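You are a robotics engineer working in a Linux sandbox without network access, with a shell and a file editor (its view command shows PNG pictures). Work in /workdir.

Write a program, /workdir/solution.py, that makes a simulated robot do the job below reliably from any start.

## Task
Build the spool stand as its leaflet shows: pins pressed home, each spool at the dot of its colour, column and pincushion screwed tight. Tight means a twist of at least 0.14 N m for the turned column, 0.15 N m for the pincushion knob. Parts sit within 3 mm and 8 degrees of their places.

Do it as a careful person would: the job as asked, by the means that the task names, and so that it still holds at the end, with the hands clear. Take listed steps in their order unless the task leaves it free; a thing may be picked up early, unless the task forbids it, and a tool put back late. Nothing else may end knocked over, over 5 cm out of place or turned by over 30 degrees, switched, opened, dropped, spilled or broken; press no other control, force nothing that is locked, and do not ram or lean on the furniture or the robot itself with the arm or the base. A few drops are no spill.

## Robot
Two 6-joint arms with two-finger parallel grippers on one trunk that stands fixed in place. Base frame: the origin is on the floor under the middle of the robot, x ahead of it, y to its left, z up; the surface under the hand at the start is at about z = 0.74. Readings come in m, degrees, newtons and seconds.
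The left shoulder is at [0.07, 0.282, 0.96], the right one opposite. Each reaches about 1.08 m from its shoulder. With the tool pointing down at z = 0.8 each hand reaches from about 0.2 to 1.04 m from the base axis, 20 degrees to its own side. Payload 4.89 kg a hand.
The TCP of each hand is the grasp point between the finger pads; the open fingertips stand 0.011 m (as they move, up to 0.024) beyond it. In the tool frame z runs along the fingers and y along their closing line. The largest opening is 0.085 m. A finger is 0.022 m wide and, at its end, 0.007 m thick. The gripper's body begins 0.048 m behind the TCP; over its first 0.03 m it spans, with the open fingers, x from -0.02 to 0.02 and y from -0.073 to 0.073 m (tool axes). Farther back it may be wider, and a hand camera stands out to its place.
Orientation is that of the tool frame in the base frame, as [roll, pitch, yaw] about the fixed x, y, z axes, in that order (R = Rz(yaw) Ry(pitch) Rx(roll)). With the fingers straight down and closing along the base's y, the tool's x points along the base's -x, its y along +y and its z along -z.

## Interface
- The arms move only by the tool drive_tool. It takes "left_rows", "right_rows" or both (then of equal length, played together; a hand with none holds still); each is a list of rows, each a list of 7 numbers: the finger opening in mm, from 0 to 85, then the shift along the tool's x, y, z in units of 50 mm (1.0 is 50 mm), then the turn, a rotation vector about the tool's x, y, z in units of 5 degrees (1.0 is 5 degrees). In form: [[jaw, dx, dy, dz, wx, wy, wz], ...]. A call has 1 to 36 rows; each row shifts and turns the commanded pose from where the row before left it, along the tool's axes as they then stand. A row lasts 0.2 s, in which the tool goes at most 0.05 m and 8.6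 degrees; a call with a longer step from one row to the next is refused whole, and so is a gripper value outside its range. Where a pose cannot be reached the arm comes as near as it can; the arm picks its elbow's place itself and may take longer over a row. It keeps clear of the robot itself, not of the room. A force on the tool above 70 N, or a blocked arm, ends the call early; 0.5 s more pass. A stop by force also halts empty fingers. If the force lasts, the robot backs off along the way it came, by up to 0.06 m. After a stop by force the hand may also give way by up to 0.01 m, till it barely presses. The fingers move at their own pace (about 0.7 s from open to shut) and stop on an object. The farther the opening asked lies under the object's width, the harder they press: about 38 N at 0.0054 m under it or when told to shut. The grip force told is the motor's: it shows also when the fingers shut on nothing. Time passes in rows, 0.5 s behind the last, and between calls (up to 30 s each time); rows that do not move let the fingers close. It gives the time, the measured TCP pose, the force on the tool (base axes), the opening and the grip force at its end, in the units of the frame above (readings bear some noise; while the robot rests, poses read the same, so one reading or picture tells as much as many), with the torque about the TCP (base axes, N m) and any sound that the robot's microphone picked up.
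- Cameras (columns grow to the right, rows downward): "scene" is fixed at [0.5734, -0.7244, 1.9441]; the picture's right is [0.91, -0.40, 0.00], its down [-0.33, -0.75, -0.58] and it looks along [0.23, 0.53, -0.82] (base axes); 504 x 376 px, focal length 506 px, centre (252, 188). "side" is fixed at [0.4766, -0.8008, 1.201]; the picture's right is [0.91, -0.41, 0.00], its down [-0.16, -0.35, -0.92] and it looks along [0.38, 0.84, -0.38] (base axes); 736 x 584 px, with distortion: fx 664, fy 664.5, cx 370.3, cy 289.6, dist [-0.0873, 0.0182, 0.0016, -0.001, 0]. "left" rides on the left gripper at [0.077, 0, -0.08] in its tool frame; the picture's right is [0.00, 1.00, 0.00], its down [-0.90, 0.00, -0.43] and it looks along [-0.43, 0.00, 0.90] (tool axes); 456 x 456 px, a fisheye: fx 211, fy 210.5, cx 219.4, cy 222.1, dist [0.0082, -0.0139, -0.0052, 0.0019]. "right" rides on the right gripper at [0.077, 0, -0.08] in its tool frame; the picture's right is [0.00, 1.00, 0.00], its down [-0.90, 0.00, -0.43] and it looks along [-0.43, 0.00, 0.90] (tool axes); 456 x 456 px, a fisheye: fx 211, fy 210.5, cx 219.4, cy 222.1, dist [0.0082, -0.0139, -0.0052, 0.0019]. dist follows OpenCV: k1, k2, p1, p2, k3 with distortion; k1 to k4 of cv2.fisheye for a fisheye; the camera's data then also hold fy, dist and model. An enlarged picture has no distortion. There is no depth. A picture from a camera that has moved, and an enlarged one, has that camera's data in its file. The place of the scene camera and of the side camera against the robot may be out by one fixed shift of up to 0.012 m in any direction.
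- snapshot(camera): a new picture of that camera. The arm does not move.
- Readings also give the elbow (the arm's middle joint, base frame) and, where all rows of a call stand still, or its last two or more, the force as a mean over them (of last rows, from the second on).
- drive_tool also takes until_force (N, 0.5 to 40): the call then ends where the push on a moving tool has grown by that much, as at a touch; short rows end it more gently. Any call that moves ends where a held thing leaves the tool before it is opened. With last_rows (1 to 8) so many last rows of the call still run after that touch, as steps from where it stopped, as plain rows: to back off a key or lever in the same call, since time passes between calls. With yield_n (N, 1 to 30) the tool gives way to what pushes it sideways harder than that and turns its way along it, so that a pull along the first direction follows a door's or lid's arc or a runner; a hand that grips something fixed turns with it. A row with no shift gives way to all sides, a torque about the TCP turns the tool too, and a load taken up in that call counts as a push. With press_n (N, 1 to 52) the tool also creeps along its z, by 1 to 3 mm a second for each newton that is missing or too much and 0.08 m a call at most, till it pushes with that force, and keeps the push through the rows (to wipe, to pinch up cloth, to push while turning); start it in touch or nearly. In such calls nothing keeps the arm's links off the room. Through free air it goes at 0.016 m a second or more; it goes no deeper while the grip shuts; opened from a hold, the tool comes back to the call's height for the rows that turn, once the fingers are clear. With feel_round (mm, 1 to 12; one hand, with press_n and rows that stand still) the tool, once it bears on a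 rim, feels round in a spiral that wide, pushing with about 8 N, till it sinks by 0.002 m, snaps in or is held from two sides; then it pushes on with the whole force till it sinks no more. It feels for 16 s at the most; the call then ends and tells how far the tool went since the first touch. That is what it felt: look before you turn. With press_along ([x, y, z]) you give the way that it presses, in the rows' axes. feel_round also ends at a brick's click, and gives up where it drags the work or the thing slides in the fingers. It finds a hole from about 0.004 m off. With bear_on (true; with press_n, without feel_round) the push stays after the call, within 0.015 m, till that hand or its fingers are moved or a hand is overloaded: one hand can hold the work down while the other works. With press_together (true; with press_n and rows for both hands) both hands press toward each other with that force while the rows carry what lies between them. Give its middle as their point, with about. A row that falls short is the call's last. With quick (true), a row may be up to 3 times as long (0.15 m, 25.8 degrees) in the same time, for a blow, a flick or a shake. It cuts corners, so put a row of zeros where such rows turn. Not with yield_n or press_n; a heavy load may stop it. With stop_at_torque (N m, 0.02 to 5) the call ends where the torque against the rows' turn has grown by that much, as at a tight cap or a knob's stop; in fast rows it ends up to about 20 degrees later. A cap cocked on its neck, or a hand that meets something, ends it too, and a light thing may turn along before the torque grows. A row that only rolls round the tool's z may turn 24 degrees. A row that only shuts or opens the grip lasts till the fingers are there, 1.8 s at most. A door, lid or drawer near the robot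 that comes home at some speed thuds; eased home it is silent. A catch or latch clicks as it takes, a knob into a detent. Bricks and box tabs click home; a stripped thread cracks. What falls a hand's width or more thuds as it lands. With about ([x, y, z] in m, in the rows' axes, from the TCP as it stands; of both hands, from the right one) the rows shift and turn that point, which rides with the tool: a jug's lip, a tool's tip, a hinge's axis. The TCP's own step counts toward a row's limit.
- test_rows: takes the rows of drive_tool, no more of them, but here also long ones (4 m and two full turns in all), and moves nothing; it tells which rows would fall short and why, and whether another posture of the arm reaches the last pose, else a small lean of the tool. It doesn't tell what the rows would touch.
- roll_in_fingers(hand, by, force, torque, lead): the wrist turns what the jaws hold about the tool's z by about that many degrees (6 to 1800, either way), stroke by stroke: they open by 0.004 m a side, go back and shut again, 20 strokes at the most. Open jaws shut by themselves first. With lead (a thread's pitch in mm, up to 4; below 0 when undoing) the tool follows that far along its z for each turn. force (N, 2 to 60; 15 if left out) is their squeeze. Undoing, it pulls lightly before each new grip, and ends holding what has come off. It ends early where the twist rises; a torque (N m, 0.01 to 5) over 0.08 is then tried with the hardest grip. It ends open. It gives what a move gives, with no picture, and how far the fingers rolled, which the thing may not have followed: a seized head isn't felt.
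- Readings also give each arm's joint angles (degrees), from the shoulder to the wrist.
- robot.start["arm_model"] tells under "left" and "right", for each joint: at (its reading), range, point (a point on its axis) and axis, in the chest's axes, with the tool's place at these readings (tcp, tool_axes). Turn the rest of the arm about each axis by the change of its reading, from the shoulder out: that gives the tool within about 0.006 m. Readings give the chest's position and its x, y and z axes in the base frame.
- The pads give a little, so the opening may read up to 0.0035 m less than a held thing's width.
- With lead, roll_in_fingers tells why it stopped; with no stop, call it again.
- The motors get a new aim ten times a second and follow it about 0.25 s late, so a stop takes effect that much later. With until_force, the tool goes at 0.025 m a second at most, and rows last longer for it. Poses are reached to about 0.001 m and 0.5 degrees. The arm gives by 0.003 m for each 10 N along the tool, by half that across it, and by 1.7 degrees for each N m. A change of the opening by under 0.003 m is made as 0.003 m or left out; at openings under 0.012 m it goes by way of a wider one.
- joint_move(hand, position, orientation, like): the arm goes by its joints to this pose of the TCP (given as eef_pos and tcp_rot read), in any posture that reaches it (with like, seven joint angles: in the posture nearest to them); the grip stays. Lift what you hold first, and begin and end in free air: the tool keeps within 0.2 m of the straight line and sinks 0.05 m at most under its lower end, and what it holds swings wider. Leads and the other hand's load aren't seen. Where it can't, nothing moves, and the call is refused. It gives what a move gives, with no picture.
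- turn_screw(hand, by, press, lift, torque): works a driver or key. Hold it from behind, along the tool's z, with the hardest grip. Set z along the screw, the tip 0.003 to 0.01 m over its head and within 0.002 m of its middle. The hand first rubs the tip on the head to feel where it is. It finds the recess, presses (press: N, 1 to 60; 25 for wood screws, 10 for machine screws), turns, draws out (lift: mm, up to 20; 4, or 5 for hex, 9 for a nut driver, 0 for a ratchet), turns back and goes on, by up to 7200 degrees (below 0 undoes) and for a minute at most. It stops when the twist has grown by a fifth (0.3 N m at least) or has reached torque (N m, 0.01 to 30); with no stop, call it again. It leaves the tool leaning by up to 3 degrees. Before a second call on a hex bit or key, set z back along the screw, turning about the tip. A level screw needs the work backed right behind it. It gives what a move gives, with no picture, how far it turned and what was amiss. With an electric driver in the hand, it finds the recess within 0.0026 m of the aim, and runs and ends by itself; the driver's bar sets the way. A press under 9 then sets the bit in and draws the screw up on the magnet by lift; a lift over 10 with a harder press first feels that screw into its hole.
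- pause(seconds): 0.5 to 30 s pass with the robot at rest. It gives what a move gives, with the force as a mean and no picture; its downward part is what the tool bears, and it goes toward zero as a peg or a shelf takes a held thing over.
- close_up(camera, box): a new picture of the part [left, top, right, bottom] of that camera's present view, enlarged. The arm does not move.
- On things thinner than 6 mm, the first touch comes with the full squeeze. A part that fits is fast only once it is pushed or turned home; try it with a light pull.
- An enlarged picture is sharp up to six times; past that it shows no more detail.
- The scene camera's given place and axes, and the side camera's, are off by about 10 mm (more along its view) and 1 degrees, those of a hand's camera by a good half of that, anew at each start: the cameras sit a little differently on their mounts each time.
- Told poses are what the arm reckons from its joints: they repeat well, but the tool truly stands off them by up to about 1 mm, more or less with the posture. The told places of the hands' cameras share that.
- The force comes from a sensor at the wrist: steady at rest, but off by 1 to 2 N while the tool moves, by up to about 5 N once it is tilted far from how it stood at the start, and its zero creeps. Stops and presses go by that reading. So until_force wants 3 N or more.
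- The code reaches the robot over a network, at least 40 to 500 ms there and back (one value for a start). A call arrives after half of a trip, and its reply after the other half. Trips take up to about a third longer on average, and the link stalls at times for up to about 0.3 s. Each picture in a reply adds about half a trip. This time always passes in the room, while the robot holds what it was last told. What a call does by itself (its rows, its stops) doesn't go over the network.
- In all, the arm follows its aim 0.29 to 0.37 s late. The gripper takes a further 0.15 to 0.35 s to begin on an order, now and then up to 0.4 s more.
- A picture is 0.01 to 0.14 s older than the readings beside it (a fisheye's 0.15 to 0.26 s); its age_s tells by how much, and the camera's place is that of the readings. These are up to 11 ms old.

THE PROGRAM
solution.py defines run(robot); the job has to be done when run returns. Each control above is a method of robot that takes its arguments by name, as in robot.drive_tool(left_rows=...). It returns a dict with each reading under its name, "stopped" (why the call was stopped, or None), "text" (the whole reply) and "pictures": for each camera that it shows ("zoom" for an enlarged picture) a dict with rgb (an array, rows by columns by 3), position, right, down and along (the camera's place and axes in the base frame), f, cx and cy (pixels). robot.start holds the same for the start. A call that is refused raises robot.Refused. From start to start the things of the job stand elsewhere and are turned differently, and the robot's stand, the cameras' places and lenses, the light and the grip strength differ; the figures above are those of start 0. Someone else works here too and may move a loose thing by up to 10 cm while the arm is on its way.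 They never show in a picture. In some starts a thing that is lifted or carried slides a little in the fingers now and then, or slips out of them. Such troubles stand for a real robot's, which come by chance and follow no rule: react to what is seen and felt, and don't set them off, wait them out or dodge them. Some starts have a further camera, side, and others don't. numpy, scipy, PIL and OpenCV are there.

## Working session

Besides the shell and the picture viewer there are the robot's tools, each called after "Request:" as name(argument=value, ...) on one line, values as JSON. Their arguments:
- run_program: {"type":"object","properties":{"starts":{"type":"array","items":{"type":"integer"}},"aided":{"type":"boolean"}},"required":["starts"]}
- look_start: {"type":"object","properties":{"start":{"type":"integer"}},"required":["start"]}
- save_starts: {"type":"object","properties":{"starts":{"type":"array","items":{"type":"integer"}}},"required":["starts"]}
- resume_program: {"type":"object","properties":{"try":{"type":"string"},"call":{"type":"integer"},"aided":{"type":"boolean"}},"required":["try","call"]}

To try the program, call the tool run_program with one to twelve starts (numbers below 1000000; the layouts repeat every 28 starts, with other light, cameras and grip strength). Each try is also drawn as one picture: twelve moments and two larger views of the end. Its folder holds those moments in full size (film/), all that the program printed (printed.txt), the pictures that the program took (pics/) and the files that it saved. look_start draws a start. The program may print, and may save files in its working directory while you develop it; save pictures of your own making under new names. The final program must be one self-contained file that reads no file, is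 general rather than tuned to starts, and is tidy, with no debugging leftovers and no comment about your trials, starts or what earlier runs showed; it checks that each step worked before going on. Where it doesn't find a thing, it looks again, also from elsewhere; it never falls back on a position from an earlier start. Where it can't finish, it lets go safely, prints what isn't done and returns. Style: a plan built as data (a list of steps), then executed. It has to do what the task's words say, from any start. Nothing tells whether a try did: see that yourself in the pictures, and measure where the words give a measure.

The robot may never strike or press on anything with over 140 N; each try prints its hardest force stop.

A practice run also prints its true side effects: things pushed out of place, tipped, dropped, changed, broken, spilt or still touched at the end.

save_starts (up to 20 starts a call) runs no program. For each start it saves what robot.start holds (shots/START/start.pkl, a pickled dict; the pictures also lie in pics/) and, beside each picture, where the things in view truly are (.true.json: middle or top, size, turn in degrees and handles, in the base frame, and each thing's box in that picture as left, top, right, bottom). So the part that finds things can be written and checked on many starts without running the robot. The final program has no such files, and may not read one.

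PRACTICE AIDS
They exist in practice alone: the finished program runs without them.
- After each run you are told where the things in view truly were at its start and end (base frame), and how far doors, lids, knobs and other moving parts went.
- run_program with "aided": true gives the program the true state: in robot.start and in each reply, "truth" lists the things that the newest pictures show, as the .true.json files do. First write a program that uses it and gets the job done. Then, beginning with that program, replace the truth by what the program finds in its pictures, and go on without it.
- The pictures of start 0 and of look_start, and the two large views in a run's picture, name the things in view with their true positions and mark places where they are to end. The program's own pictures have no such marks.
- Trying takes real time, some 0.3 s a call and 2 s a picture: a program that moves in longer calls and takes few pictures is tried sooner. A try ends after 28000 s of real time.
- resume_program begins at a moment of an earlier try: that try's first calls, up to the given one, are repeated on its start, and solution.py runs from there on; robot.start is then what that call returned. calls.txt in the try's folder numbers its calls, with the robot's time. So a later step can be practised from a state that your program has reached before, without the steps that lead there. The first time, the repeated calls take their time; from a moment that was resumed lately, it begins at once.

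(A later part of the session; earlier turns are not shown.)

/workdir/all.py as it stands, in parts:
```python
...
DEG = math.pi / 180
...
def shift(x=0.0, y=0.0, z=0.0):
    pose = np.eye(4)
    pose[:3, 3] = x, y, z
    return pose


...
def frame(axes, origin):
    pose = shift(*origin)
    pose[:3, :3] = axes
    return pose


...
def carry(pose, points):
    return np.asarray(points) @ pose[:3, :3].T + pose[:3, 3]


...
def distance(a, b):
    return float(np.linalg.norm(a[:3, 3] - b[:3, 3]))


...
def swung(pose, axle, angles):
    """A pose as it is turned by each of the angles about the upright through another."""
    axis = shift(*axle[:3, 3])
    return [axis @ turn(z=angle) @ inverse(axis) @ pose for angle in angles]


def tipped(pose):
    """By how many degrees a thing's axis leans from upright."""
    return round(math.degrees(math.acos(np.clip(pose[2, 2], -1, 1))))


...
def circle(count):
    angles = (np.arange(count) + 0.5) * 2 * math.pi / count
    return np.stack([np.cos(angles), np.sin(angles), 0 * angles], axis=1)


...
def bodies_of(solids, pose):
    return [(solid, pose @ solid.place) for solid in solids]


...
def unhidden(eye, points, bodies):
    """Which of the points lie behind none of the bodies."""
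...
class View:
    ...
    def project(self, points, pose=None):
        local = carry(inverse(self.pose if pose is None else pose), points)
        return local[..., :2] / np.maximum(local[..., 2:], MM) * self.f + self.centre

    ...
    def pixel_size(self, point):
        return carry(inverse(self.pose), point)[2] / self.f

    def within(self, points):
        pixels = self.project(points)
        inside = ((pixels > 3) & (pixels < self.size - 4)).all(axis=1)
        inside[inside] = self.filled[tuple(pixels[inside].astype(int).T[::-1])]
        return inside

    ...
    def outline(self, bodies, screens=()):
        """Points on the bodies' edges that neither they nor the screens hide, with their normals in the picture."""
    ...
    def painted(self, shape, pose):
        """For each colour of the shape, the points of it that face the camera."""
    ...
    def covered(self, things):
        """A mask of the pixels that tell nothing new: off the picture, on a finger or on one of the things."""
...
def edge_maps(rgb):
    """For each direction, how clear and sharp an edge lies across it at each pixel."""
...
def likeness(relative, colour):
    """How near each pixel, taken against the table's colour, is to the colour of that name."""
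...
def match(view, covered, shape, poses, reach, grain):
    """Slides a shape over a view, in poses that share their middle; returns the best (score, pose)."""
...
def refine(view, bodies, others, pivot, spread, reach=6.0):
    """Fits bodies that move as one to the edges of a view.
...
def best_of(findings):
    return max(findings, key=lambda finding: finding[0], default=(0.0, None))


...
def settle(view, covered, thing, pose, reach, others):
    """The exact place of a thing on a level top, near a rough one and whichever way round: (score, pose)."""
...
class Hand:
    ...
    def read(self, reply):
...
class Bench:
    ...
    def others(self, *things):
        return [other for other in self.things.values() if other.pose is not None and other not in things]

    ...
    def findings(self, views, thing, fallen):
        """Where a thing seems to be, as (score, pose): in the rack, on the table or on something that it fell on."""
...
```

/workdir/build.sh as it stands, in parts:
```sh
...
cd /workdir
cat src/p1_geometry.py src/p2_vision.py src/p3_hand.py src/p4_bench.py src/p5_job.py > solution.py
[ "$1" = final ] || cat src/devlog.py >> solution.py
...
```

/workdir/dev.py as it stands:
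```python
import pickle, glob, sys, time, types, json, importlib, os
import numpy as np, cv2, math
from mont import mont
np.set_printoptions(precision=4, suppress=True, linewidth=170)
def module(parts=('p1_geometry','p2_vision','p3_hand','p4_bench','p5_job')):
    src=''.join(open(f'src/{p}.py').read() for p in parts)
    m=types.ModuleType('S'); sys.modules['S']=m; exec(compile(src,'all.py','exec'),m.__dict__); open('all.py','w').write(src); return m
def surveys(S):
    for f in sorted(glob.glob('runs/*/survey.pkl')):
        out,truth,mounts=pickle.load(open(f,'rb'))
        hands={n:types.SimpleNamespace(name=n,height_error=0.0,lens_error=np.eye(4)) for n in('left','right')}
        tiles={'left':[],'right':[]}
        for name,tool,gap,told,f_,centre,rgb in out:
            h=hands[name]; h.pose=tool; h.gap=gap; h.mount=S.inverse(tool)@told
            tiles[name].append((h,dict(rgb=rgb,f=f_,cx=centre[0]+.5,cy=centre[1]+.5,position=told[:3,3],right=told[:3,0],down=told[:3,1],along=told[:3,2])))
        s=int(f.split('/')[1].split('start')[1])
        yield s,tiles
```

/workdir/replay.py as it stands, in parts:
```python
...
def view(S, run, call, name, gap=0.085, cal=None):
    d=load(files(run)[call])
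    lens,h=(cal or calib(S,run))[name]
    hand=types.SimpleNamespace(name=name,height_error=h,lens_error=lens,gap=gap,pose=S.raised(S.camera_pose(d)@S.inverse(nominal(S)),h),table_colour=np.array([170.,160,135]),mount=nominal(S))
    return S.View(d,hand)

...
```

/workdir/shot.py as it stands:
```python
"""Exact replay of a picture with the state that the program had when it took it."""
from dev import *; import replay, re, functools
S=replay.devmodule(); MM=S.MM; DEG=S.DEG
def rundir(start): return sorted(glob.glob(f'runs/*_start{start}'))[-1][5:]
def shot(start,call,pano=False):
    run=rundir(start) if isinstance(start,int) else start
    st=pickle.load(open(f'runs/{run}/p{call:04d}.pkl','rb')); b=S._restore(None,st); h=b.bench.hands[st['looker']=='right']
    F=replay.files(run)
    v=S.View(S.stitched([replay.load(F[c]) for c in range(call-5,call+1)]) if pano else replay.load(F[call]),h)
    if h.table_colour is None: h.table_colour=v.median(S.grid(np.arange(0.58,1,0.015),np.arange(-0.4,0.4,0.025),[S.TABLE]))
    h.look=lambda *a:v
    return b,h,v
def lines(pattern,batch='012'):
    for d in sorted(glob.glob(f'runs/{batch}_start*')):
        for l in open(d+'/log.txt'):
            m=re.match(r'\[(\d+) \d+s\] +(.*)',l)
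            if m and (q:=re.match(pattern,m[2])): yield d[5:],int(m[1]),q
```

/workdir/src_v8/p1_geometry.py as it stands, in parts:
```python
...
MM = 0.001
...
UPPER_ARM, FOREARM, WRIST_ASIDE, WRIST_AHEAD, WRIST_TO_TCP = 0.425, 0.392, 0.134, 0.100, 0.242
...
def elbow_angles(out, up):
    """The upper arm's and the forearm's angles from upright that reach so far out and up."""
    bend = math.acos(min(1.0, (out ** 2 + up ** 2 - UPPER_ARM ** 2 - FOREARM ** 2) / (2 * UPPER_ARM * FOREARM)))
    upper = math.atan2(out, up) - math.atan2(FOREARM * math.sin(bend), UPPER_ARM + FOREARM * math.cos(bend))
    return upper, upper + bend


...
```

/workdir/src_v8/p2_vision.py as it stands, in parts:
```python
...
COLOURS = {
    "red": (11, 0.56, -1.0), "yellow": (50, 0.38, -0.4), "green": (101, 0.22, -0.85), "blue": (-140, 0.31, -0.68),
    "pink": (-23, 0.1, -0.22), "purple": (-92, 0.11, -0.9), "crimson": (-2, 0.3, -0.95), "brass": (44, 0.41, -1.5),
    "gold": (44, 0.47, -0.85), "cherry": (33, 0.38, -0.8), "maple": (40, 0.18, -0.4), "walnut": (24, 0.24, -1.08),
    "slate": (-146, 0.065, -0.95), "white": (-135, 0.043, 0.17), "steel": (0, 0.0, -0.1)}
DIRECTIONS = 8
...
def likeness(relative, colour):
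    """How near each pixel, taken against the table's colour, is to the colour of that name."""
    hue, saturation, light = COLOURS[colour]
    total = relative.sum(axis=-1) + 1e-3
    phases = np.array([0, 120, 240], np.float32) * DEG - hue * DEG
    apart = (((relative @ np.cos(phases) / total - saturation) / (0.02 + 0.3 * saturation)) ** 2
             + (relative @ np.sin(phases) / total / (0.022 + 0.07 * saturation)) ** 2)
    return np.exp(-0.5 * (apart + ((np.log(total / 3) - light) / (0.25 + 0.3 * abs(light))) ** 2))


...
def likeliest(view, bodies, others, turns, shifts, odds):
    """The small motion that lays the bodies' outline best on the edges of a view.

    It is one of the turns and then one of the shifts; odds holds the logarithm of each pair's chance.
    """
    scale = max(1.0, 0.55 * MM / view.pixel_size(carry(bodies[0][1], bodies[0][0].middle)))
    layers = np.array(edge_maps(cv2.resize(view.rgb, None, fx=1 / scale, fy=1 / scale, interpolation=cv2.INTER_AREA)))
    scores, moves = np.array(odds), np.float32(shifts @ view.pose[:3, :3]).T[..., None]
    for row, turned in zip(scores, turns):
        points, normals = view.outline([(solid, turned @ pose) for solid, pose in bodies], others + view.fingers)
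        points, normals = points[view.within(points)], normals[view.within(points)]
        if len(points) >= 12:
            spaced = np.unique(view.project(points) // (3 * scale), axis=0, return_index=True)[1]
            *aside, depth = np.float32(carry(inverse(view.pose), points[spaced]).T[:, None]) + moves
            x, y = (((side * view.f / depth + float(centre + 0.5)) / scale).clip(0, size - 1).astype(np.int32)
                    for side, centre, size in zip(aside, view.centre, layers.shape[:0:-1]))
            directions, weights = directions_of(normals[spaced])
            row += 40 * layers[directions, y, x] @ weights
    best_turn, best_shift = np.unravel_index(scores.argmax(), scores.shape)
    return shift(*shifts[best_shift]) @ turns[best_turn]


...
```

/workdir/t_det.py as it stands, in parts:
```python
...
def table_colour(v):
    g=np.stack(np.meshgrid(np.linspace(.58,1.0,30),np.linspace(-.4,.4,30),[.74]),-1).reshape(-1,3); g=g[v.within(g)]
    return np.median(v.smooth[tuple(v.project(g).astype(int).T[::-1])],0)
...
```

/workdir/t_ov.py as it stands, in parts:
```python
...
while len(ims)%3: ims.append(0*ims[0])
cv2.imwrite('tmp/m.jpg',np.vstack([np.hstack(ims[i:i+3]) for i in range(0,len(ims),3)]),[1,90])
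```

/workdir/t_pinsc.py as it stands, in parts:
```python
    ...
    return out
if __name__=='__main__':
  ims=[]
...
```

```bash
cd /workdir; grep -l "thimble slipped\|INJECTED DROP thimble" runs/*/log.txt; grep -H "recognise thimble.*tipped \(90\|180\)\|TROUBLE.*thimble" runs/*/log.txt | cut -c1-150 | grep -v 026_start626 | head -40
cat > t_ly.py <<'E'
from shot import *
ims=[]
def ov(v,P,shape,size=480,crop=None,col=(255,255,0)):
    im=v.rgb.astype(np.uint8)[:,:,::-1].copy(); c=v.project(S.carry(P,shape.middle)); r=crop or 0.024/v.pixel_size(S.carry(P,shape.middle))
    k=size/2/r; M=np.array([[k,0,size/2-k*c[0]],[0,k,size/2-k*c[1]]]); out=cv2.warpAffine(im,M,(size,size),flags=cv2.INTER_CUBIC)
    pts,_=v.outline(S.bodies_of(shape.solids,P),v.fingers)
    for q in v.project(pts)@M[:,:2].T+M[:,2]:
        cv2.circle(out,tuple(int(round(x)) for x in q),1,col,-1)
    return out,M
if __name__=='__main__':
  for call in (603,643,735,793,866):
    b,h,v=shot(626,call); t=b.bench.things['thimble']; t.upset=True
    o=b.bench.others(t)
    sc,P=S.best_of(b.bench.findings([v],t,False))
    out,M=ov(v,P,t.shape,380); cv2.putText(out,f'{call} {sc:.2f} {S.tipped(P)}',(5,18),0,.6,(0,0,255),2); ims.append(out)
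    print(call,sc,v.size,v.pixel_size(S.carry(P,t.shape.middle))*1000,h.table_colour)
    sc_=max(1,t.shape.grain/1.5/v.pixel_size(S.carry(P,t.shape.middle)))
    rgb=cv2.resize(v.rgb,None,fx=1/sc_,fy=1/sc_,interpolation=cv2.INTER_AREA)
    e=np.max(S.edge_maps(rgb),axis=0); l=S.likeness(rgb/h.table_colour,'steel')
    M2=M.copy(); M2[:,:2]*=sc_
    for x in (e,l): ims.append(cv2.cvtColor(cv2.warpAffine((x*255).astype(np.uint8),M2,(380,380)),cv2.COLOR_GRAY2BGR))
  cv2.imwrite('tmp/m.jpg',np.hstack([np.vstack(ims[i:i+3]) for i in range(0,len(ims),3)]),[1,90])
E
OMP_NUM_THREADS=1 python t_ly.py
```

```text
runs/013_start403/log.txt
runs/013_start409/log.txt
runs/019_start607/log.txt
runs/026_start626/log.txt
runs/013_start400/log.txt:[602 1395s] TROUBLE the thimble is not where it was
runs/013_start400/log.txt:[620 1414s]   recognise thimble 0.52 [871.4  18.  750. ] tipped 90 truth-est [-6.4  4.  -1. ] tilt 90
runs/013_start400/log.txt:[622 1439s] TROUBLE the thimble is not where it was
runs/013_start400/log.txt:[639 1459s]   recognise thimble 0.52 [ 481.4 -682.   750. ] tipped 90 truth-est [383.6 704.   -1. ] tilt 90
runs/013_start400/log.txt:[641 1482s] TROUBLE the thimble is not where it was
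runs/013_start403/log.txt:[607 1319s] TROUBLE the thimble slipped out of the fingers
runs/013_start403/log.txt:[626 1338s]   recognise thimble 0.52 [803.1   2.2 896.8] tipped 90 truth-est [  64.9 -125.2 -145.8]
runs/013_start403/log.txt:[626 1338s] TROUBLE the thimble cannot be taken and set down
runs/013_start403/log.txt:[642 1369s]   recognise thimble 1.00 [800.2   2.1 896.8] tipped 90 truth-est [  67.8 -125.1 -145.8]
runs/013_start403/log.txt:[642 1369s] TROUBLE the thimble cannot be taken and set down
runs/013_start403/log.txt:[658 1383s]   recognise thimble 1.00 [803.1   1.  896.7] tipped 90 truth-est [  64.9 -124.  -145.7]
runs/013_start403/log.txt:[658 1383s] TROUBLE the thimble cannot be taken and set down
runs/013_start406/log.txt:[537 1334s] TROUBLE the thimble is not where it was
runs/013_start409/log.txt:[583 1300s] TROUBLE the thimble slipped out of the fingers
runs/019_start607/log.txt:[591 1643s] TROUBLE the thimble slipped out of the fingers
603 0.47868010401725763 [456 456] 0.19833298447599926 [159.2372 144.9584 118.4132]
643 0.35731503367424017 [456 456] 0.2082065911419111 [159.2372 144.9584 118.4132]
735 0.33758407831192017 [456 456] 0.20364476154176755 [159.2372 144.9584 118.4132]
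793 0.3939546346664428 [456 456] 0.1896667749632702 [159.2372 144.9584 118.4132]
866 0.34901562333106995 [456 456] 0.20010079975165862 [159.2372 144.9584 118.4132]
```

View /workdir/tmp/m.jpg

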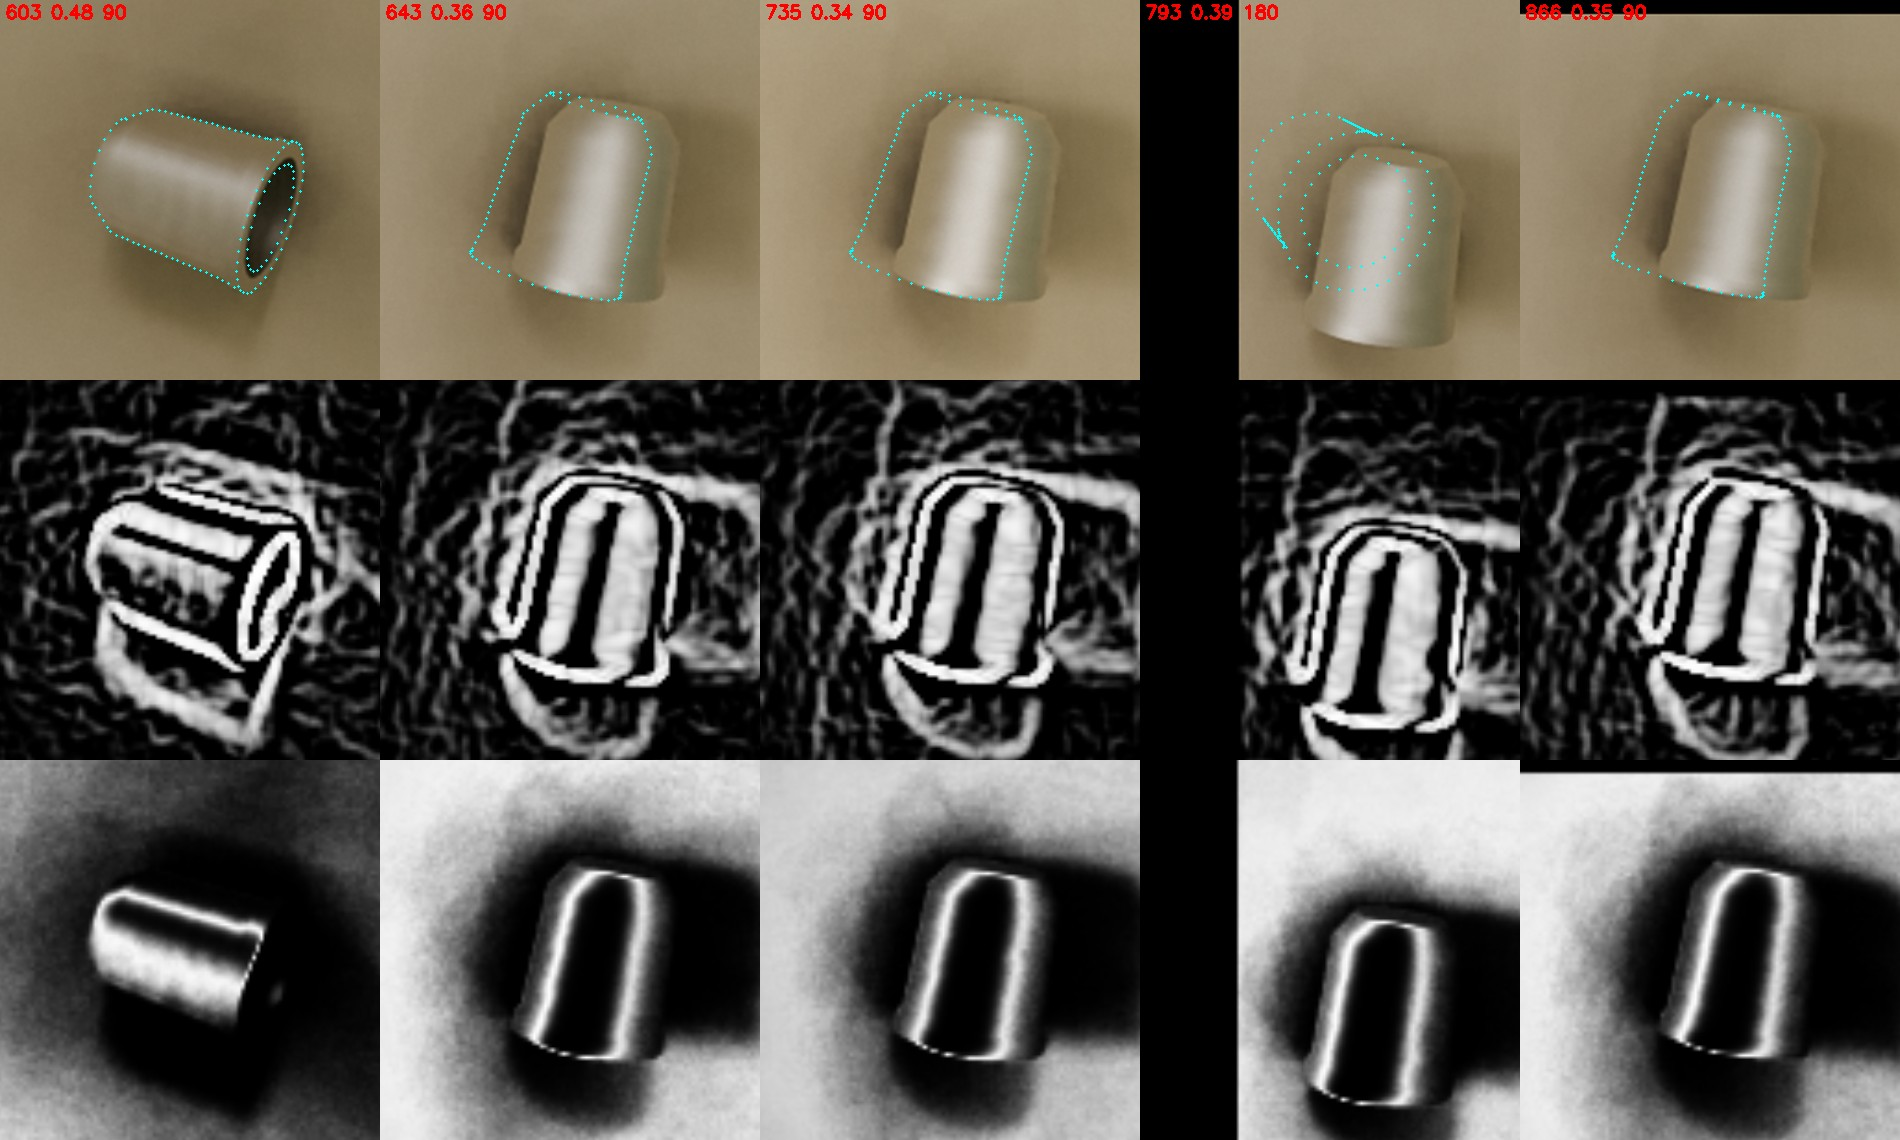

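```bash
cd /workdir; cat > t_steel.py <<'E'
from shot import *
rows=[]
def feats(rel):
    total=rel.sum(-1)+1e-3; ph=np.array([0,120,240])*DEG+135*DEG
    return np.column_stack([rel@np.cos(ph)/total, rel@np.sin(ph)/total, np.log(total/3)])
np.set_printoptions(precision=3,suppress=True)
def show(tag,v,h,P):
    pts=np.concatenate(list(v.painted(S.THIMBLE,P).values())); pts=pts[v.within(pts)&S.unhidden(v.eye,pts,v.fingers)]
    px=v.project(pts).astype(int); f=feats(v.smooth[px[:,1],px[:,0]]/h.table_colour)
    print(tag,len(f),'along',np.percentile(f[:,0],[10,50,90]),'across',np.percentile(f[:,1],[10,50,90]),'light',np.percentile(f[:,2],[10,50,90]),'like %.2f'%S.likeness(v.smooth[px[:,1],px[:,0]]/h.table_colour,'steel').mean(), h.table_colour.round())
for batch in ('025','026'):
    seen=set()
    for run,call,q in lines(r'settle thimble score (\S+)',batch):
        if run in seen: continue
        seen.add(run)
        b,h,v=shot(run,call); t=b.bench.things['thimble']
        if t.pose is None: continue
        sc,P=S.settle(v,v.covered([]),t,t.pose,.014,b.bench.others(t)); show(f'{run}:{call} {sc:.2f}',v,h,P)
b,h,v=shot(626,603); t=b.bench.things['thimble']; t.upset=True
sc,P=S.best_of(b.bench.findings([v],t,False)); show('lying 603',v,h,P)
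b,h,v=shot(626,643); t=b.bench.things['thimble']; t.upset=True
sc,P=S.best_of(b.bench.findings([v],t,False)); P=S.shift(.003,.0042)@P; show('lying 643',v,h,P)
E
OMP_NUM_THREADS=1 python t_steel.py
```

```text
025_start610:711 0.57 48 along [-0.027 -0.009  0.006] across [-0.002 -0.     0.   ] light [-0.063 -0.025  0.069] like 0.70 [203. 182. 150.]
025_start611:536 0.56 47 along [-0.049 -0.022 -0.005] across [-0.001  0.     0.002] light [-0.283 -0.193 -0.123] like 0.50 [189. 174. 149.]
025_start612:487 0.63 46 along [-0.039 -0.011  0.004] across [-0.025 -0.003 -0.001] light [-0.423 -0.299 -0.165] like 0.45 [163. 153. 125.]
025_start613:501 0.68 48 along [-0.039 -0.021 -0.006] across [-0.009 -0.002 -0.001] light [-0.183 -0.106 -0.051] like 0.52 [170. 160. 129.]
025_start614:602 0.63 48 along [-0.038 -0.017 -0.   ] across [-0.003 -0.002 -0.   ] light [-0.268 -0.205 -0.116] like 0.58 [181. 168. 133.]
025_start615:641 0.67 48 along [-0.034 -0.014  0.012] across [-0.004 -0.001  0.002] light [-0.249 -0.185 -0.118] like 0.62 [152. 137. 112.]
025_start616:497 0.61 47 along [-0.034 -0.008  0.007] across [-0.004 -0.002  0.   ] light [-0.171 -0.116  0.029] like 0.67 [153. 145. 120.]
025_start617:482 0.62 48 along [-0.038 -0.007  0.008] across [-0.002 -0.001  0.001] light [-0.138 -0.074  0.022] like 0.63 [172. 155. 129.]
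025_start618:521 0.63 47 along [-0.04  -0.025  0.006] across [-0.006 -0.002 -0.001] light [-0.382 -0.279 -0.214] like 0.42 [155. 140. 106.]
025_start619:498 0.69 47 along [-0.034 -0.014  0.002] across [-0.015 -0.003 -0.001] light [-0.16  -0.115 -0.008] like 0.60 [144. 134. 113.]
025_start620:549 0.63 48 along [-0.045 -0.014  0.012] across [-0.006 -0.002  0.002] light [-0.256 -0.13  -0.02 ] like 0.59 [145. 132. 101.]
025_start621:479 0.62 47 along [-0.04  -0.017 -0.002] across [-0.014 -0.002  0.001] light [-0.235 -0.17  -0.084] like 0.56 [164. 149. 121.]
026_start622:583 0.63 49 along [-0.025 -0.006  0.01 ] across [-0.002 -0.001  0.   ] light [-0.029  0.028  0.134] like 0.65 [147. 135. 110.]
026_start623:532 0.61 49 along [-0.035 -0.017  0.005] across [-0.007 -0.003 -0.001] light [-0.122 -0.041  0.016] like 0.62 [154. 138. 110.]
026_start624:542 0.69 48 along [-0.033 -0.009  0.009] across [-0.02  -0.002  0.001] light [-0.229 -0.125  0.077] like 0.56 [171. 157. 130.]
026_start625:499 0.62 48 along [-0.04  -0.027 -0.006] across [-0.007 -0.003 -0.   ] light [-0.296 -0.231 -0.177] like 0.43 [150. 140. 111.]
026_start626:574 0.57 47 along [-0.044 -0.015  0.012] across [-0.012 -0.001  0.001] light [-0.324 -0.205 -0.054] like 0.48 [153. 157. 136.]
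026_start627:533 0.65 47 along [-0.027 -0.013 -0.001] across [-0.015 -0.003 -0.001] light [-0.232 -0.144 -0.077] like 0.68 [187. 177. 152.]
026_start628:477 0.57 47 along [-0.052 -0.021 -0.001] across [-0.004  0.     0.001] light [-0.309 -0.192 -0.084] like 0.49 [174. 162. 134.]
026_start629:569 0.61 47 along [-0.025 -0.016  0.004] across [-0.001  0.     0.001] light [-0.251 -0.198 -0.12 ] like 0.67 [219. 193. 154.]
026_start630:492 0.52 48 along [-0.038 -0.015  0.003] across [-0.004 -0.001  0.001] light [-0.298 -0.243 -0.186] like 0.56 [163. 146. 115.]
026_start631:509 0.55 48 along [-0.034 -0.014  0.   ] across [-0.01  -0.002 -0.001] light [-0.346 -0.254 -0.175] like 0.54 [174. 160. 128.]
026_start632:514 0.72 47 along [-0.025 -0.009  0.004] across [-0.004 -0.001 -0.   ] light [-0.158 -0.109 -0.041] like 0.77 [167. 153. 130.]
026_start633:560 0.65 48 along [-0.022 -0.011  0.004] across [-0.007 -0.002  0.001] light [-0.129 -0.08  -0.015] like 0.77 [134. 122. 105.]
lying 603 34 along [-0.06  -0.019  0.034] across [-0.004  0.     0.002] light [-0.391 -0.235  0.025] like 0.38 [159. 145. 118.]
lying 643 37 along [-0.055 -0.018  0.061] across [-0.015 -0.001  0.   ] light [-0.36  -0.186  0.224] like 0.20 [159. 145. 118.]
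```

```bash
cd /workdir; python - <<'E'
import re
s=open('src/p2_vision.py').read()
s=s.replace('''"steel": (0, 0.0, -0.1)}''','''"steel": (45, 0.0, -0.1)}''')
s=s.replace('''    """How near each pixel, taken against the table's colour, is to the colour of that name."""
    hue, saturation, light = COLOURS[colour]
''','''    """How near each pixel, taken against the table's colour, is to the colour of that name.

    Steel mirrors both the warm table and the white lamps, so it ranges widely along its hue.
    """
    hue, saturation, light = COLOURS[colour]
    spread = 0.065 if colour == "steel" else 0.02 + 0.3 * saturation
''')
s=s.replace("/ total - saturation) / (0.02 + 0.3 * saturation)) ** 2","/ total - saturation) / spread) ** 2")
s=s.replace("x, y = (((side * view.f / depth + float(centre + 0.5)) / scale).clip(0, size - 1).astype(np.int32)","x, y = (((side * view.f / depth.clip(MM) + float(centre + 0.5)) / scale).clip(0, size - 1).astype(np.int32)")
open('src/p2_vision.py','w').write(s)
s=open('src/p1_geometry.py').read()
s=s.replace("    bend = math.acos(min(1.0, (out ** 2 + up ** 2 - UPPER_ARM ** 2 - FOREARM ** 2) / (2 * UPPER_ARM * FOREARM)))\n",
"    cosine = (out ** 2 + up ** 2 - UPPER_ARM ** 2 - FOREARM ** 2) / (2 * UPPER_ARM * FOREARM)\n    bend = math.acos(max(-1.0, min(1.0, cosine)))\n")
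open('src/p1_geometry.py','w').write(s)
E
./build.sh; cat replay.py | head -40
cat > t_ly2.py <<'E'
from t_ly import *
cases=[603,605,620,641,643,661,685,687,733,735,763,765,787,793,795,814,838,840,860,866,908, 664,667,690,708,711,714,737,768,790,842,863,886,889]
part=int(sys.argv[1]); ims=[]
for call in cases[part::2]:
    b,h,v=shot(626,call); t=b.bench.things['thimble']; t.upset=True
    if call in (605,620,795,814): f=[S.settle(v,v.covered([]),t,t.pose,.014,b.bench.others(t))]
    else: f=sorted(b.bench.findings([v],t,True),key=lambda e:-e[0])
    print(call,[f'{sc:.2f} {S.tipped(P)} {(S.carry(P,t.shape.middle)*1000).round()}' for sc,P in f[:4]],flush=True)
    if f:
        sc,P=f[0]; out,M=ov(v,P,t.shape,240); cv2.putText(out,f'{call} {sc:.2f} {S.tipped(P)}',(5,18),0,.6,(0,0,255),2); ims.append(out)
while len(ims)%6: ims.append(ims[0]*0)
cv2.imwrite(f'tmp/m{part}.jpg',np.vstack([np.hstack(ims[i:i+6]) for i in range(0,len(ims),6)]),[1,90])
E
export OMP_NUM_THREADS=1; time (python t_ly2.py 0 > tmp/a0.txt & python t_ly2.py 1 > tmp/a1.txt; wait); sort -n tmp/a0.txt tmp/a1.txt; python -c "
import cv2,numpy as np
cv2.imwrite('tmp/m.jpg',np.vstack([cv2.imread(f'tmp/m{i}.jpg') for i in (0,1)]))"
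```

```text
2003 solution.py
"""Offline access to a run's pictures."""
import re, json, glob, types, numpy as np, cv2, math, functools
def calib(S, run):
    out={}
    for line in open(f'runs/{run}/log.txt'):
        m=re.search(r'calibrated (\w+) \[(.*?)\] \[(.*?)\] (\S+)',line)
        if m:
            t=np.array(m[2].split(),float)/1000; w=np.array(m[3].split(),float)/10*S.DEG
            out[m[1]]=(S.shift(*t)@S.turn(*w), float(m[4])/1000)
    return out
@functools.cache
def files(run):
    calls=[int(l.split()[0]) for l in open(f'runs/{run}/calls.txt') if 'close_up' in l]
    fs=sorted(glob.glob(f'runs/{run}/pics/*zoom.json'),key=lambda f:int(f.split('/')[-1].split('_')[0]))
    return dict(zip(calls[-len(fs):],fs))
def load(f):
    d=json.load(open(f)); d['rgb']=cv2.imread(f[:-5]+'.png')[:,:,::-1].copy(); return d
TILT=math.atan2(0.4316,0.9021)
def nominal(S):
    return S.frame(np.column_stack([[0,1,0],[-math.cos(TILT),0,-math.sin(TILT)],[-math.sin(TILT),0,math.cos(TILT)]]),[0.077,0,-0.0797])
def view(S, run, call, name, gap=0.085, cal=None):
    d=load(files(run)[call])
    lens,h=(cal or calib(S,run))[name]
    hand=types.SimpleNamespace(name=name,height_error=h,lens_error=lens,gap=gap,pose=S.raised(S.camera_pose(d)@S.inverse(nominal(S)),h),table_colour=np.array([170.,160,135]),mount=nominal(S))
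    return S.View(d,hand)

def pano(S, run, last, name, cal=None, gap=0.085):
    """The panorama whose last tile is this call."""
    tiles=[load(files(run)[c]) for c in range(last-5,last+1)]
    v0=view(S,run,last,name,gap,cal); v=S.View(S.stitched(tiles),v0.hand)
    v.hand.table_colour=v.median(S.grid(np.arange(0.58,1,0.015),np.arange(-0.4,0.4,0.025),[0.74]))
    return v
def devmodule():
    import os, sys
    src=''.join(open(f'/workdir/src/{p}.py').read() for p in ('p1_geometry','p2_vision','p3_hand','p4_bench','p5_job'))
    m=types.ModuleType('S'); sys.modules['S']=m; exec(compile(src,'all.py','exec'),m.__dict__); open('/workdir/all.py','w').write(src)
    d=open('/workdir/src/devlog.py').read(); exec(d[d.index('def _restore'):d.index("_wrap(Builder, 'attempt'")],m.__dict__)
    return m
def state(S, run, call):
    import pickle
603 ['0.61 90 [913. 163. 750.]', '0.61 90 [913. 163. 750.]', '0.44 0 [911. 160. 751.]', '0.43 0 [911. 160. 751.]']
605 ['0.42 90 [909. 162. 750.]']
620 ['0.35 90 [638. 128. 750.]']
641 ['0.51 90 [632. 106. 750.]', '0.44 90 [642. 125. 750.]', '0.43 180 [626. 107. 751.]', '0.43 180 [626. 107. 751.]']
643 ['0.50 90 [632. 106. 750.]', '0.46 90 [631. 107. 749.]', '0.41 180 [623. 107. 751.]', '0.38 180 [624. 106. 751.]']
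661 ['0.52 90 [632. 106. 750.]', '0.51 90 [632. 106. 750.]', '0.41 180 [625. 105. 751.]', '0.40 180 [624. 107. 751.]']
664 ['0.32 90 [866. -13. 750.]', '0.26 90 [875.   2. 750.]', '0.23 90 [874.   2. 750.]']
667 ['0.33 90 [820.  67. 750.]', '0.31 90 [820.  67. 750.]', '0.14 90 [880. -72. 750.]']
685 ['0.50 90 [632. 107. 750.]', '0.50 90 [632. 107. 749.]', '0.41 180 [624. 108. 751.]', '0.40 180 [624. 108. 751.]']
687 ['0.46 90 [632. 106. 750.]', '0.45 90 [643. 123. 750.]', '0.41 180 [629. 100. 751.]', '0.38 180 [636. 117. 751.]']
690 ['0.34 90 [653.  13. 750.]', '0.30 90 [654.  17. 750.]', '0.29 0 [650.  12. 751.]']
708 ['0.35 90 [816. -96. 750.]', '0.33 90 [ 787. -105.  750.]', '0.32 0 [819. -91. 751.]', '0.31 90 [816. -96. 750.]']
711 ['0.38 90 [1086.   58.  750.]', '0.36 180 [1097.   68.  751.]', '0.32 180 [1097.   71.  751.]', '0.27 90 [1163.   89.  750.]']
714 ['0.37 90 [1078. -100.  750.]', '0.32 90 [1077. -100.  750.]', '0.29 180 [1085. -178.  751.]', '0.29 180 [1086. -144.  751.]']
733 ['0.49 90 [632. 107. 750.]', '0.43 180 [624. 108. 751.]', '0.43 180 [624. 109. 751.]', '0.34 0 [634. 114. 751.]']
735 ['0.47 90 [632. 107. 750.]', '0.44 90 [641. 123. 750.]', '0.43 180 [624. 106. 751.]', '0.43 180 [624. 106. 751.]']
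737 ['0.36 90 [462. 126. 750.]', '0.32 90 [467. 103. 750.]', '0.30 90 [495. 143. 750.]']
763 ['0.39 180 [625. 108. 751.]', '0.38 180 [624. 108. 751.]', '0.36 90 [629. 110. 750.]', '0.35 0 [634. 114. 751.]']
765 ['0.50 90 [632. 106. 750.]', '0.47 90 [632. 106. 750.]', '0.42 180 [624. 105. 751.]', '0.40 180 [623. 106. 751.]']
768 ['0.33 90 [836. -63. 750.]', '0.27 90 [823. -85. 750.]', '0.26 90 [873. -23. 750.]', '0.22 90 [873.  67. 750.]']
787 ['0.51 90 [632. 107. 750.]', '0.43 180 [625. 108. 751.]', '0.41 90 [641. 124. 750.]', '0.40 180 [626. 108. 751.]']
790 ['0.37 90 [465.   5. 750.]', '0.34 90 [494.  15. 750.]', '0.31 90 [494. -29. 750.]', '0.27 90 [492. -57. 750.]']
793 ['0.51 90 [632. 106. 750.]', '0.51 90 [632. 106. 750.]', '0.42 180 [627. 110. 751.]', '0.42 180 [627. 110. 751.]']
795 ['0.34 180 [608. 121. 751.]']
814 ['0.41 180 [611. 119. 751.]']
838 ['0.51 90 [634. 109. 750.]', '0.47 90 [643. 126. 750.]', '0.40 180 [626. 110. 751.]', '0.40 180 [626. 110. 751.]']
840 ['0.51 90 [633. 109. 750.]', '0.49 90 [633. 108. 750.]', '0.42 180 [625. 107. 751.]', '0.42 180 [625. 107. 751.]']
842 ['0.26 90 [809. 283. 750.]', '0.26 90 [804. 297. 750.]', '0.25 90 [806. 293. 750.]', '0.23 90 [794. 334. 750.]']
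860 ['0.51 90 [633. 108. 750.]', '0.44 90 [642. 126. 750.]', '0.40 180 [626. 110. 751.]', '0.39 180 [625. 109. 751.]']
863 ['0.39 90 [465.  -5. 750.]', '0.32 90 [493. -62. 750.]', '0.31 90 [465.  -7. 750.]', '0.28 90 [463. -75. 750.]']
866 ['0.51 90 [633. 107. 750.]', '0.41 90 [643. 124. 750.]', '0.38 0 [641. 111. 751.]', '0.38 0 [641. 111. 751.]']
886 ['0.38 90 [1086.   58.  750.]', '0.34 180 [1097.   71.  751.]', '0.32 180 [1097.   70.  751.]', '0.29 0 [1129.   87.  751.]']
889 ['0.29 0 [823. -89. 751.]', '0.28 0 [823. -89. 751.]', '0.26 90 [817. -96. 750.]', '0.23 90 [817. -96. 750.]']
908 ['0.51 90 [633. 108. 750.]', '0.50 90 [634. 109. 750.]', '0.40 180 [625. 109. 751.]', '0.37 180 [626. 109. 751.]']
real	0m25.181s
user	0m48.763s
sys	0m0.486s
```

View /workdir/tmp/m.jpg

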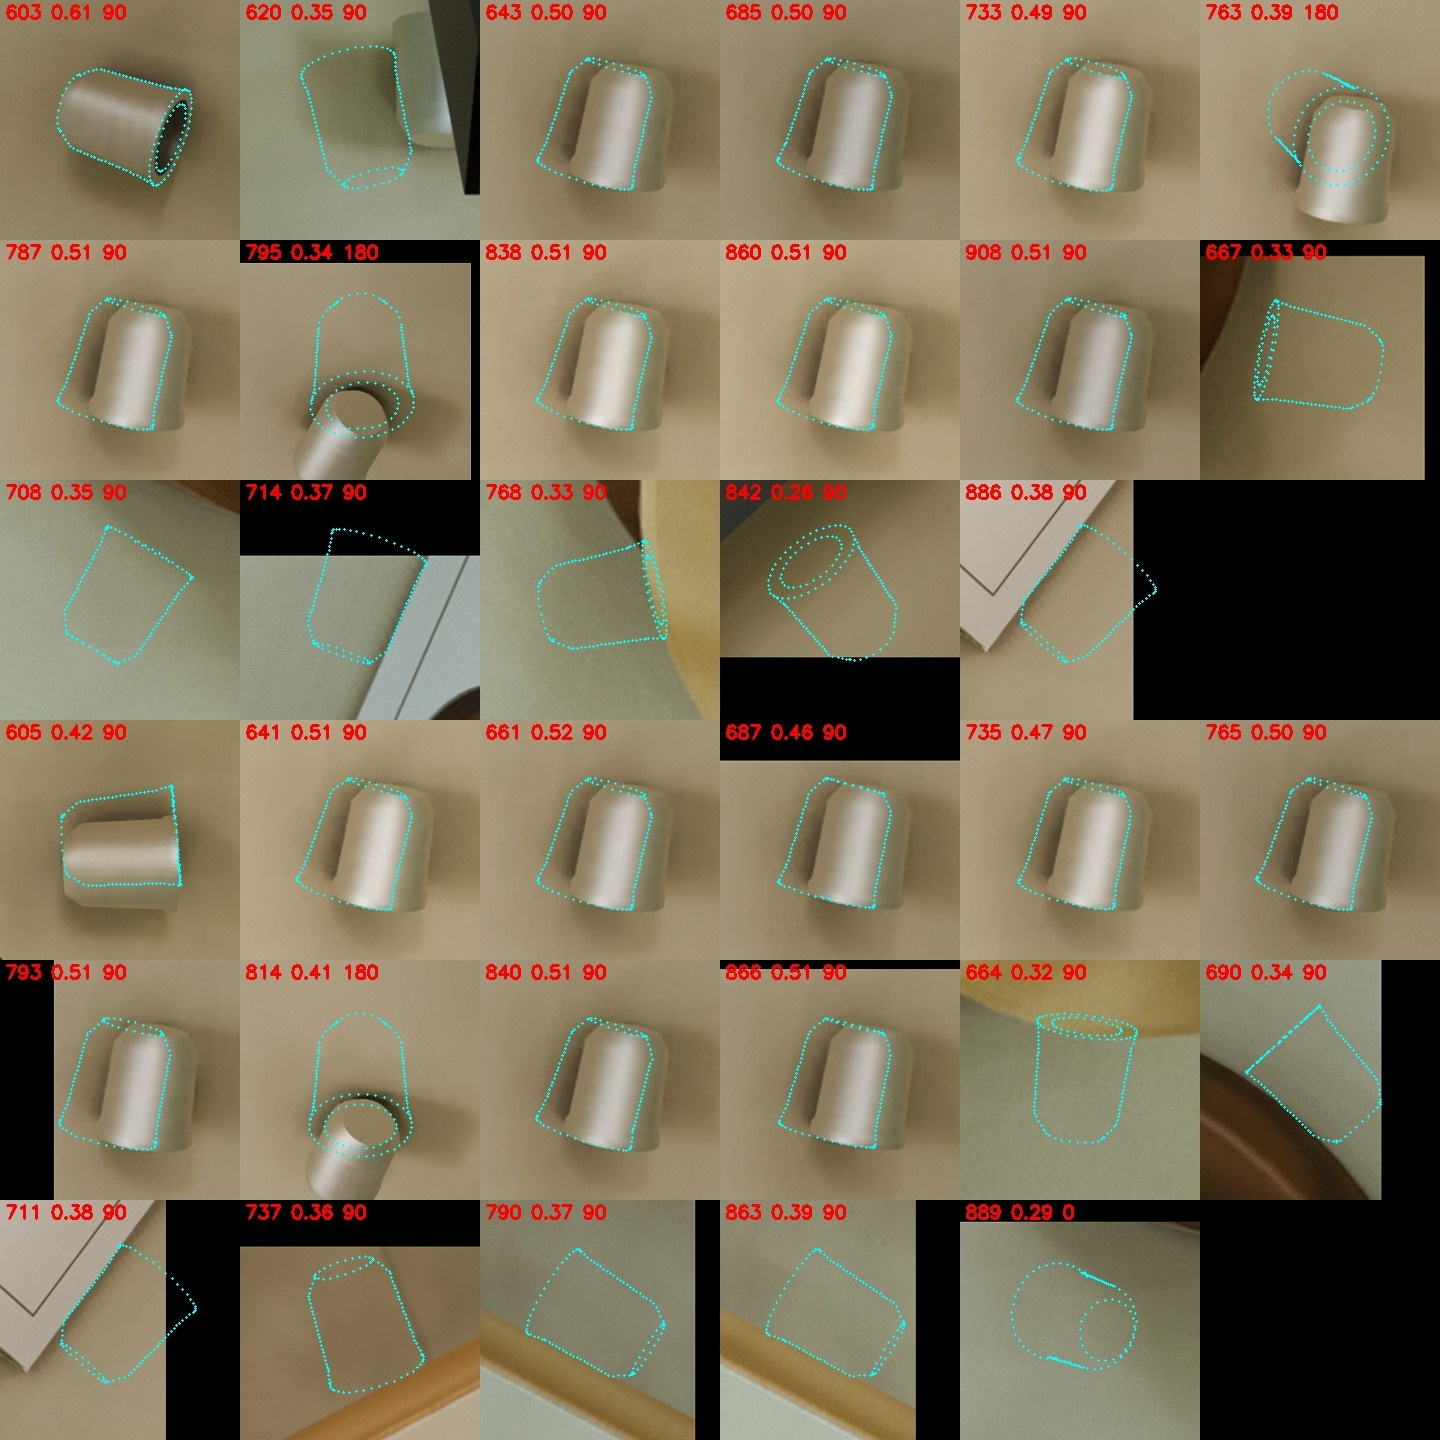

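```bash
cd /workdir; cat > t_ly3.py <<'E'
from t_ly import *
ims=[]
def true_fit(call,d):
    b,h,v=shot(626,call); t=b.bench.things['thimble']; t.upset=True
    if call==605: sc,P=S.settle(v,v.covered([]),t,t.pose,.014,b.bench.others(t))
    else: sc,P=S.best_of(b.bench.findings([v],t,False))
    P=S.shift(*d)@P
    m=S.carry(P,t.shape.middle); axis=P[:3,2]; side=np.cross(S.UP,axis)
    piv=S.frame(np.column_stack([axis,side,S.UP]),m)
    P=S.refine(v,S.bodies_of(t.shape.solids,P),[],piv,np.array([.003,.003,.0003,0,4*DEG,5*DEG]),7.0)[0]@P
    return b,h,v,t,P
if __name__=='__main__':
  for call,d in ((603,(0,0,0)),(605,(.0045,.002,0)),(643,(.003,.0042,0))):
    b,h,v,t,P=true_fit(call,d)
    print(call,S.carry(P,t.shape.middle)*1000,np.degrees(np.arccos(P[2,2])),[round(S.match(v,v.covered([]),t.shape,[P],0.0,g)[0],2) for g in (.0007,.00047,.0003)])
    ims.append(ov(v,P,t.shape,640,crop=.017/v.pixel_size(S.carry(P,t.shape.middle)))[0])
  cv2.imwrite('tmp/m.jpg',np.hstack(ims),[1,92])
E
OMP_NUM_THREADS=1 python t_ly3.py
```

```text
603 [913.4561 162.8329 749.6789] 91.46208674711863 [0.58, 0.56, 0.55]
605 [913.7786 163.0171 749.6771] 92.6608655582224 [0.65, 0.65, 0.63]
643 [635.1502 111.1467 749.7727] 89.70027721368228 [0.63, 0.64, 0.69]
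```

View /workdir/tmp/m.jpg

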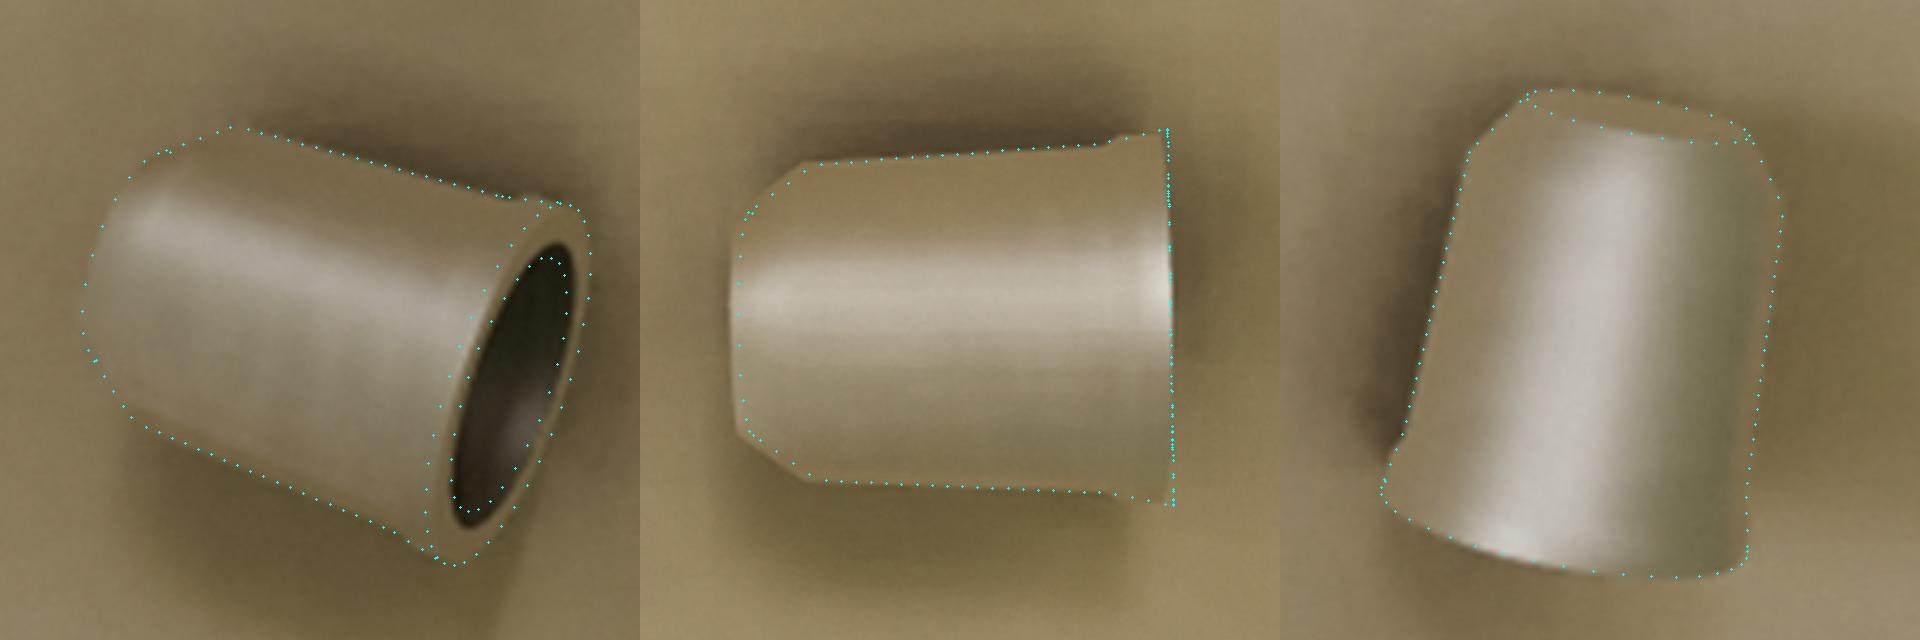

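```bash
cd /workdir; cat > t_ly4.py <<'E'
from t_ly3 import *
for call,d in ((605,(.0045,.002,0)),(643,(.003,.0042,0)),(793,(.003,.005,0))):
    b,h,v,t,P=true_fit(call,d); m=S.carry(P,t.shape.middle); cov=v.covered([])
    for g in (1.2,.9,.7,.55,.47,.35):
        line=f'{call} g {g}: '
        for dh in (0,3,6,10):
            Q=S.swung(P,S.shift(*m),[dh*DEG])[0]
            sc,R=S.match(v,cov,t.shape,[Q],.012,g*MM)
            line+=f'  dh{dh}: {sc:.2f} off {S.distance(R,Q)*1000:.1f}'
        print(line)
E
OMP_NUM_THREADS=1 python t_ly4.py
```

```text
605 g 1.2:   dh0: 0.57 off 5.6  dh3: 0.58 off 0.0  dh6: 0.59 off 5.3  dh10: 0.58 off 4.2
605 g 0.9:   dh0: 0.58 off 0.0  dh3: 0.62 off 0.0  dh6: 0.58 off 0.0  dh10: 0.54 off 0.0
605 g 0.7:   dh0: 0.65 off 0.0  dh3: 0.60 off 0.7  dh6: 0.60 off 0.0  dh10: 0.54 off 0.0
605 g 0.55:   dh0: 0.67 off 0.0  dh3: 0.62 off 0.0  dh6: 0.58 off 0.0  dh10: 0.51 off 0.0
605 g 0.47:   dh0: 0.67 off 0.5  dh3: 0.65 off 0.0  dh6: 0.60 off 0.0  dh10: 0.50 off 0.0
605 g 0.35:   dh0: 0.68 off 0.3  dh3: 0.60 off 0.3  dh6: 0.58 off 0.3  dh10: 0.44 off 0.4
643 g 1.2:   dh0: 0.53 off 5.7  dh3: 0.55 off 13.8  dh6: 0.55 off 13.8  dh10: 0.58 off 13.9
643 g 0.9:   dh0: 0.57 off 0.9  dh3: 0.60 off 0.0  dh6: 0.53 off 14.5  dh10: 0.51 off 13.4
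643 g 0.7:   dh0: 0.63 off 0.0  dh3: 0.58 off 0.0  dh6: 0.56 off 0.0  dh10: 0.50 off 12.9
643 g 0.55:   dh0: 0.62 off 0.6  dh3: 0.62 off 0.0  dh6: 0.55 off 0.0  dh10: 0.50 off 0.6
643 g 0.47:   dh0: 0.65 off 0.0  dh3: 0.63 off 0.0  dh6: 0.53 off 0.5  dh10: 0.51 off 0.7
643 g 0.35:   dh0: 0.67 off 0.0  dh3: 0.64 off 0.0  dh6: 0.56 off 0.4  dh10: 0.48 off 0.8
793 g 1.2:   dh0: 0.54 off 6.3  dh3: 0.53 off 14.2  dh6: 0.52 off 14.2  dh10: 0.50 off 14.2
793 g 0.9:   dh0: 0.55 off 6.6  dh3: 0.48 off 13.5  dh6: 0.48 off 7.5  dh10: 0.46 off 6.7
793 g 0.7:   dh0: 0.52 off 0.7  dh3: 0.51 off 0.7  dh6: 0.46 off 6.6  dh10: 0.46 off 1.5
793 g 0.55:   dh0: 0.55 off 0.0  dh3: 0.54 off 0.0  dh6: 0.49 off 1.1  dh10: 0.47 off 1.3
793 g 0.47:   dh0: 0.61 off 0.0  dh3: 0.56 off 0.0  dh6: 0.51 off 0.0  dh10: 0.48 off 0.5
793 g 0.35:   dh0: 0.63 off 0.0  dh3: 0.59 off 0.0  dh6: 0.52 off 0.4  dh10: 0.45 off 0.7
```

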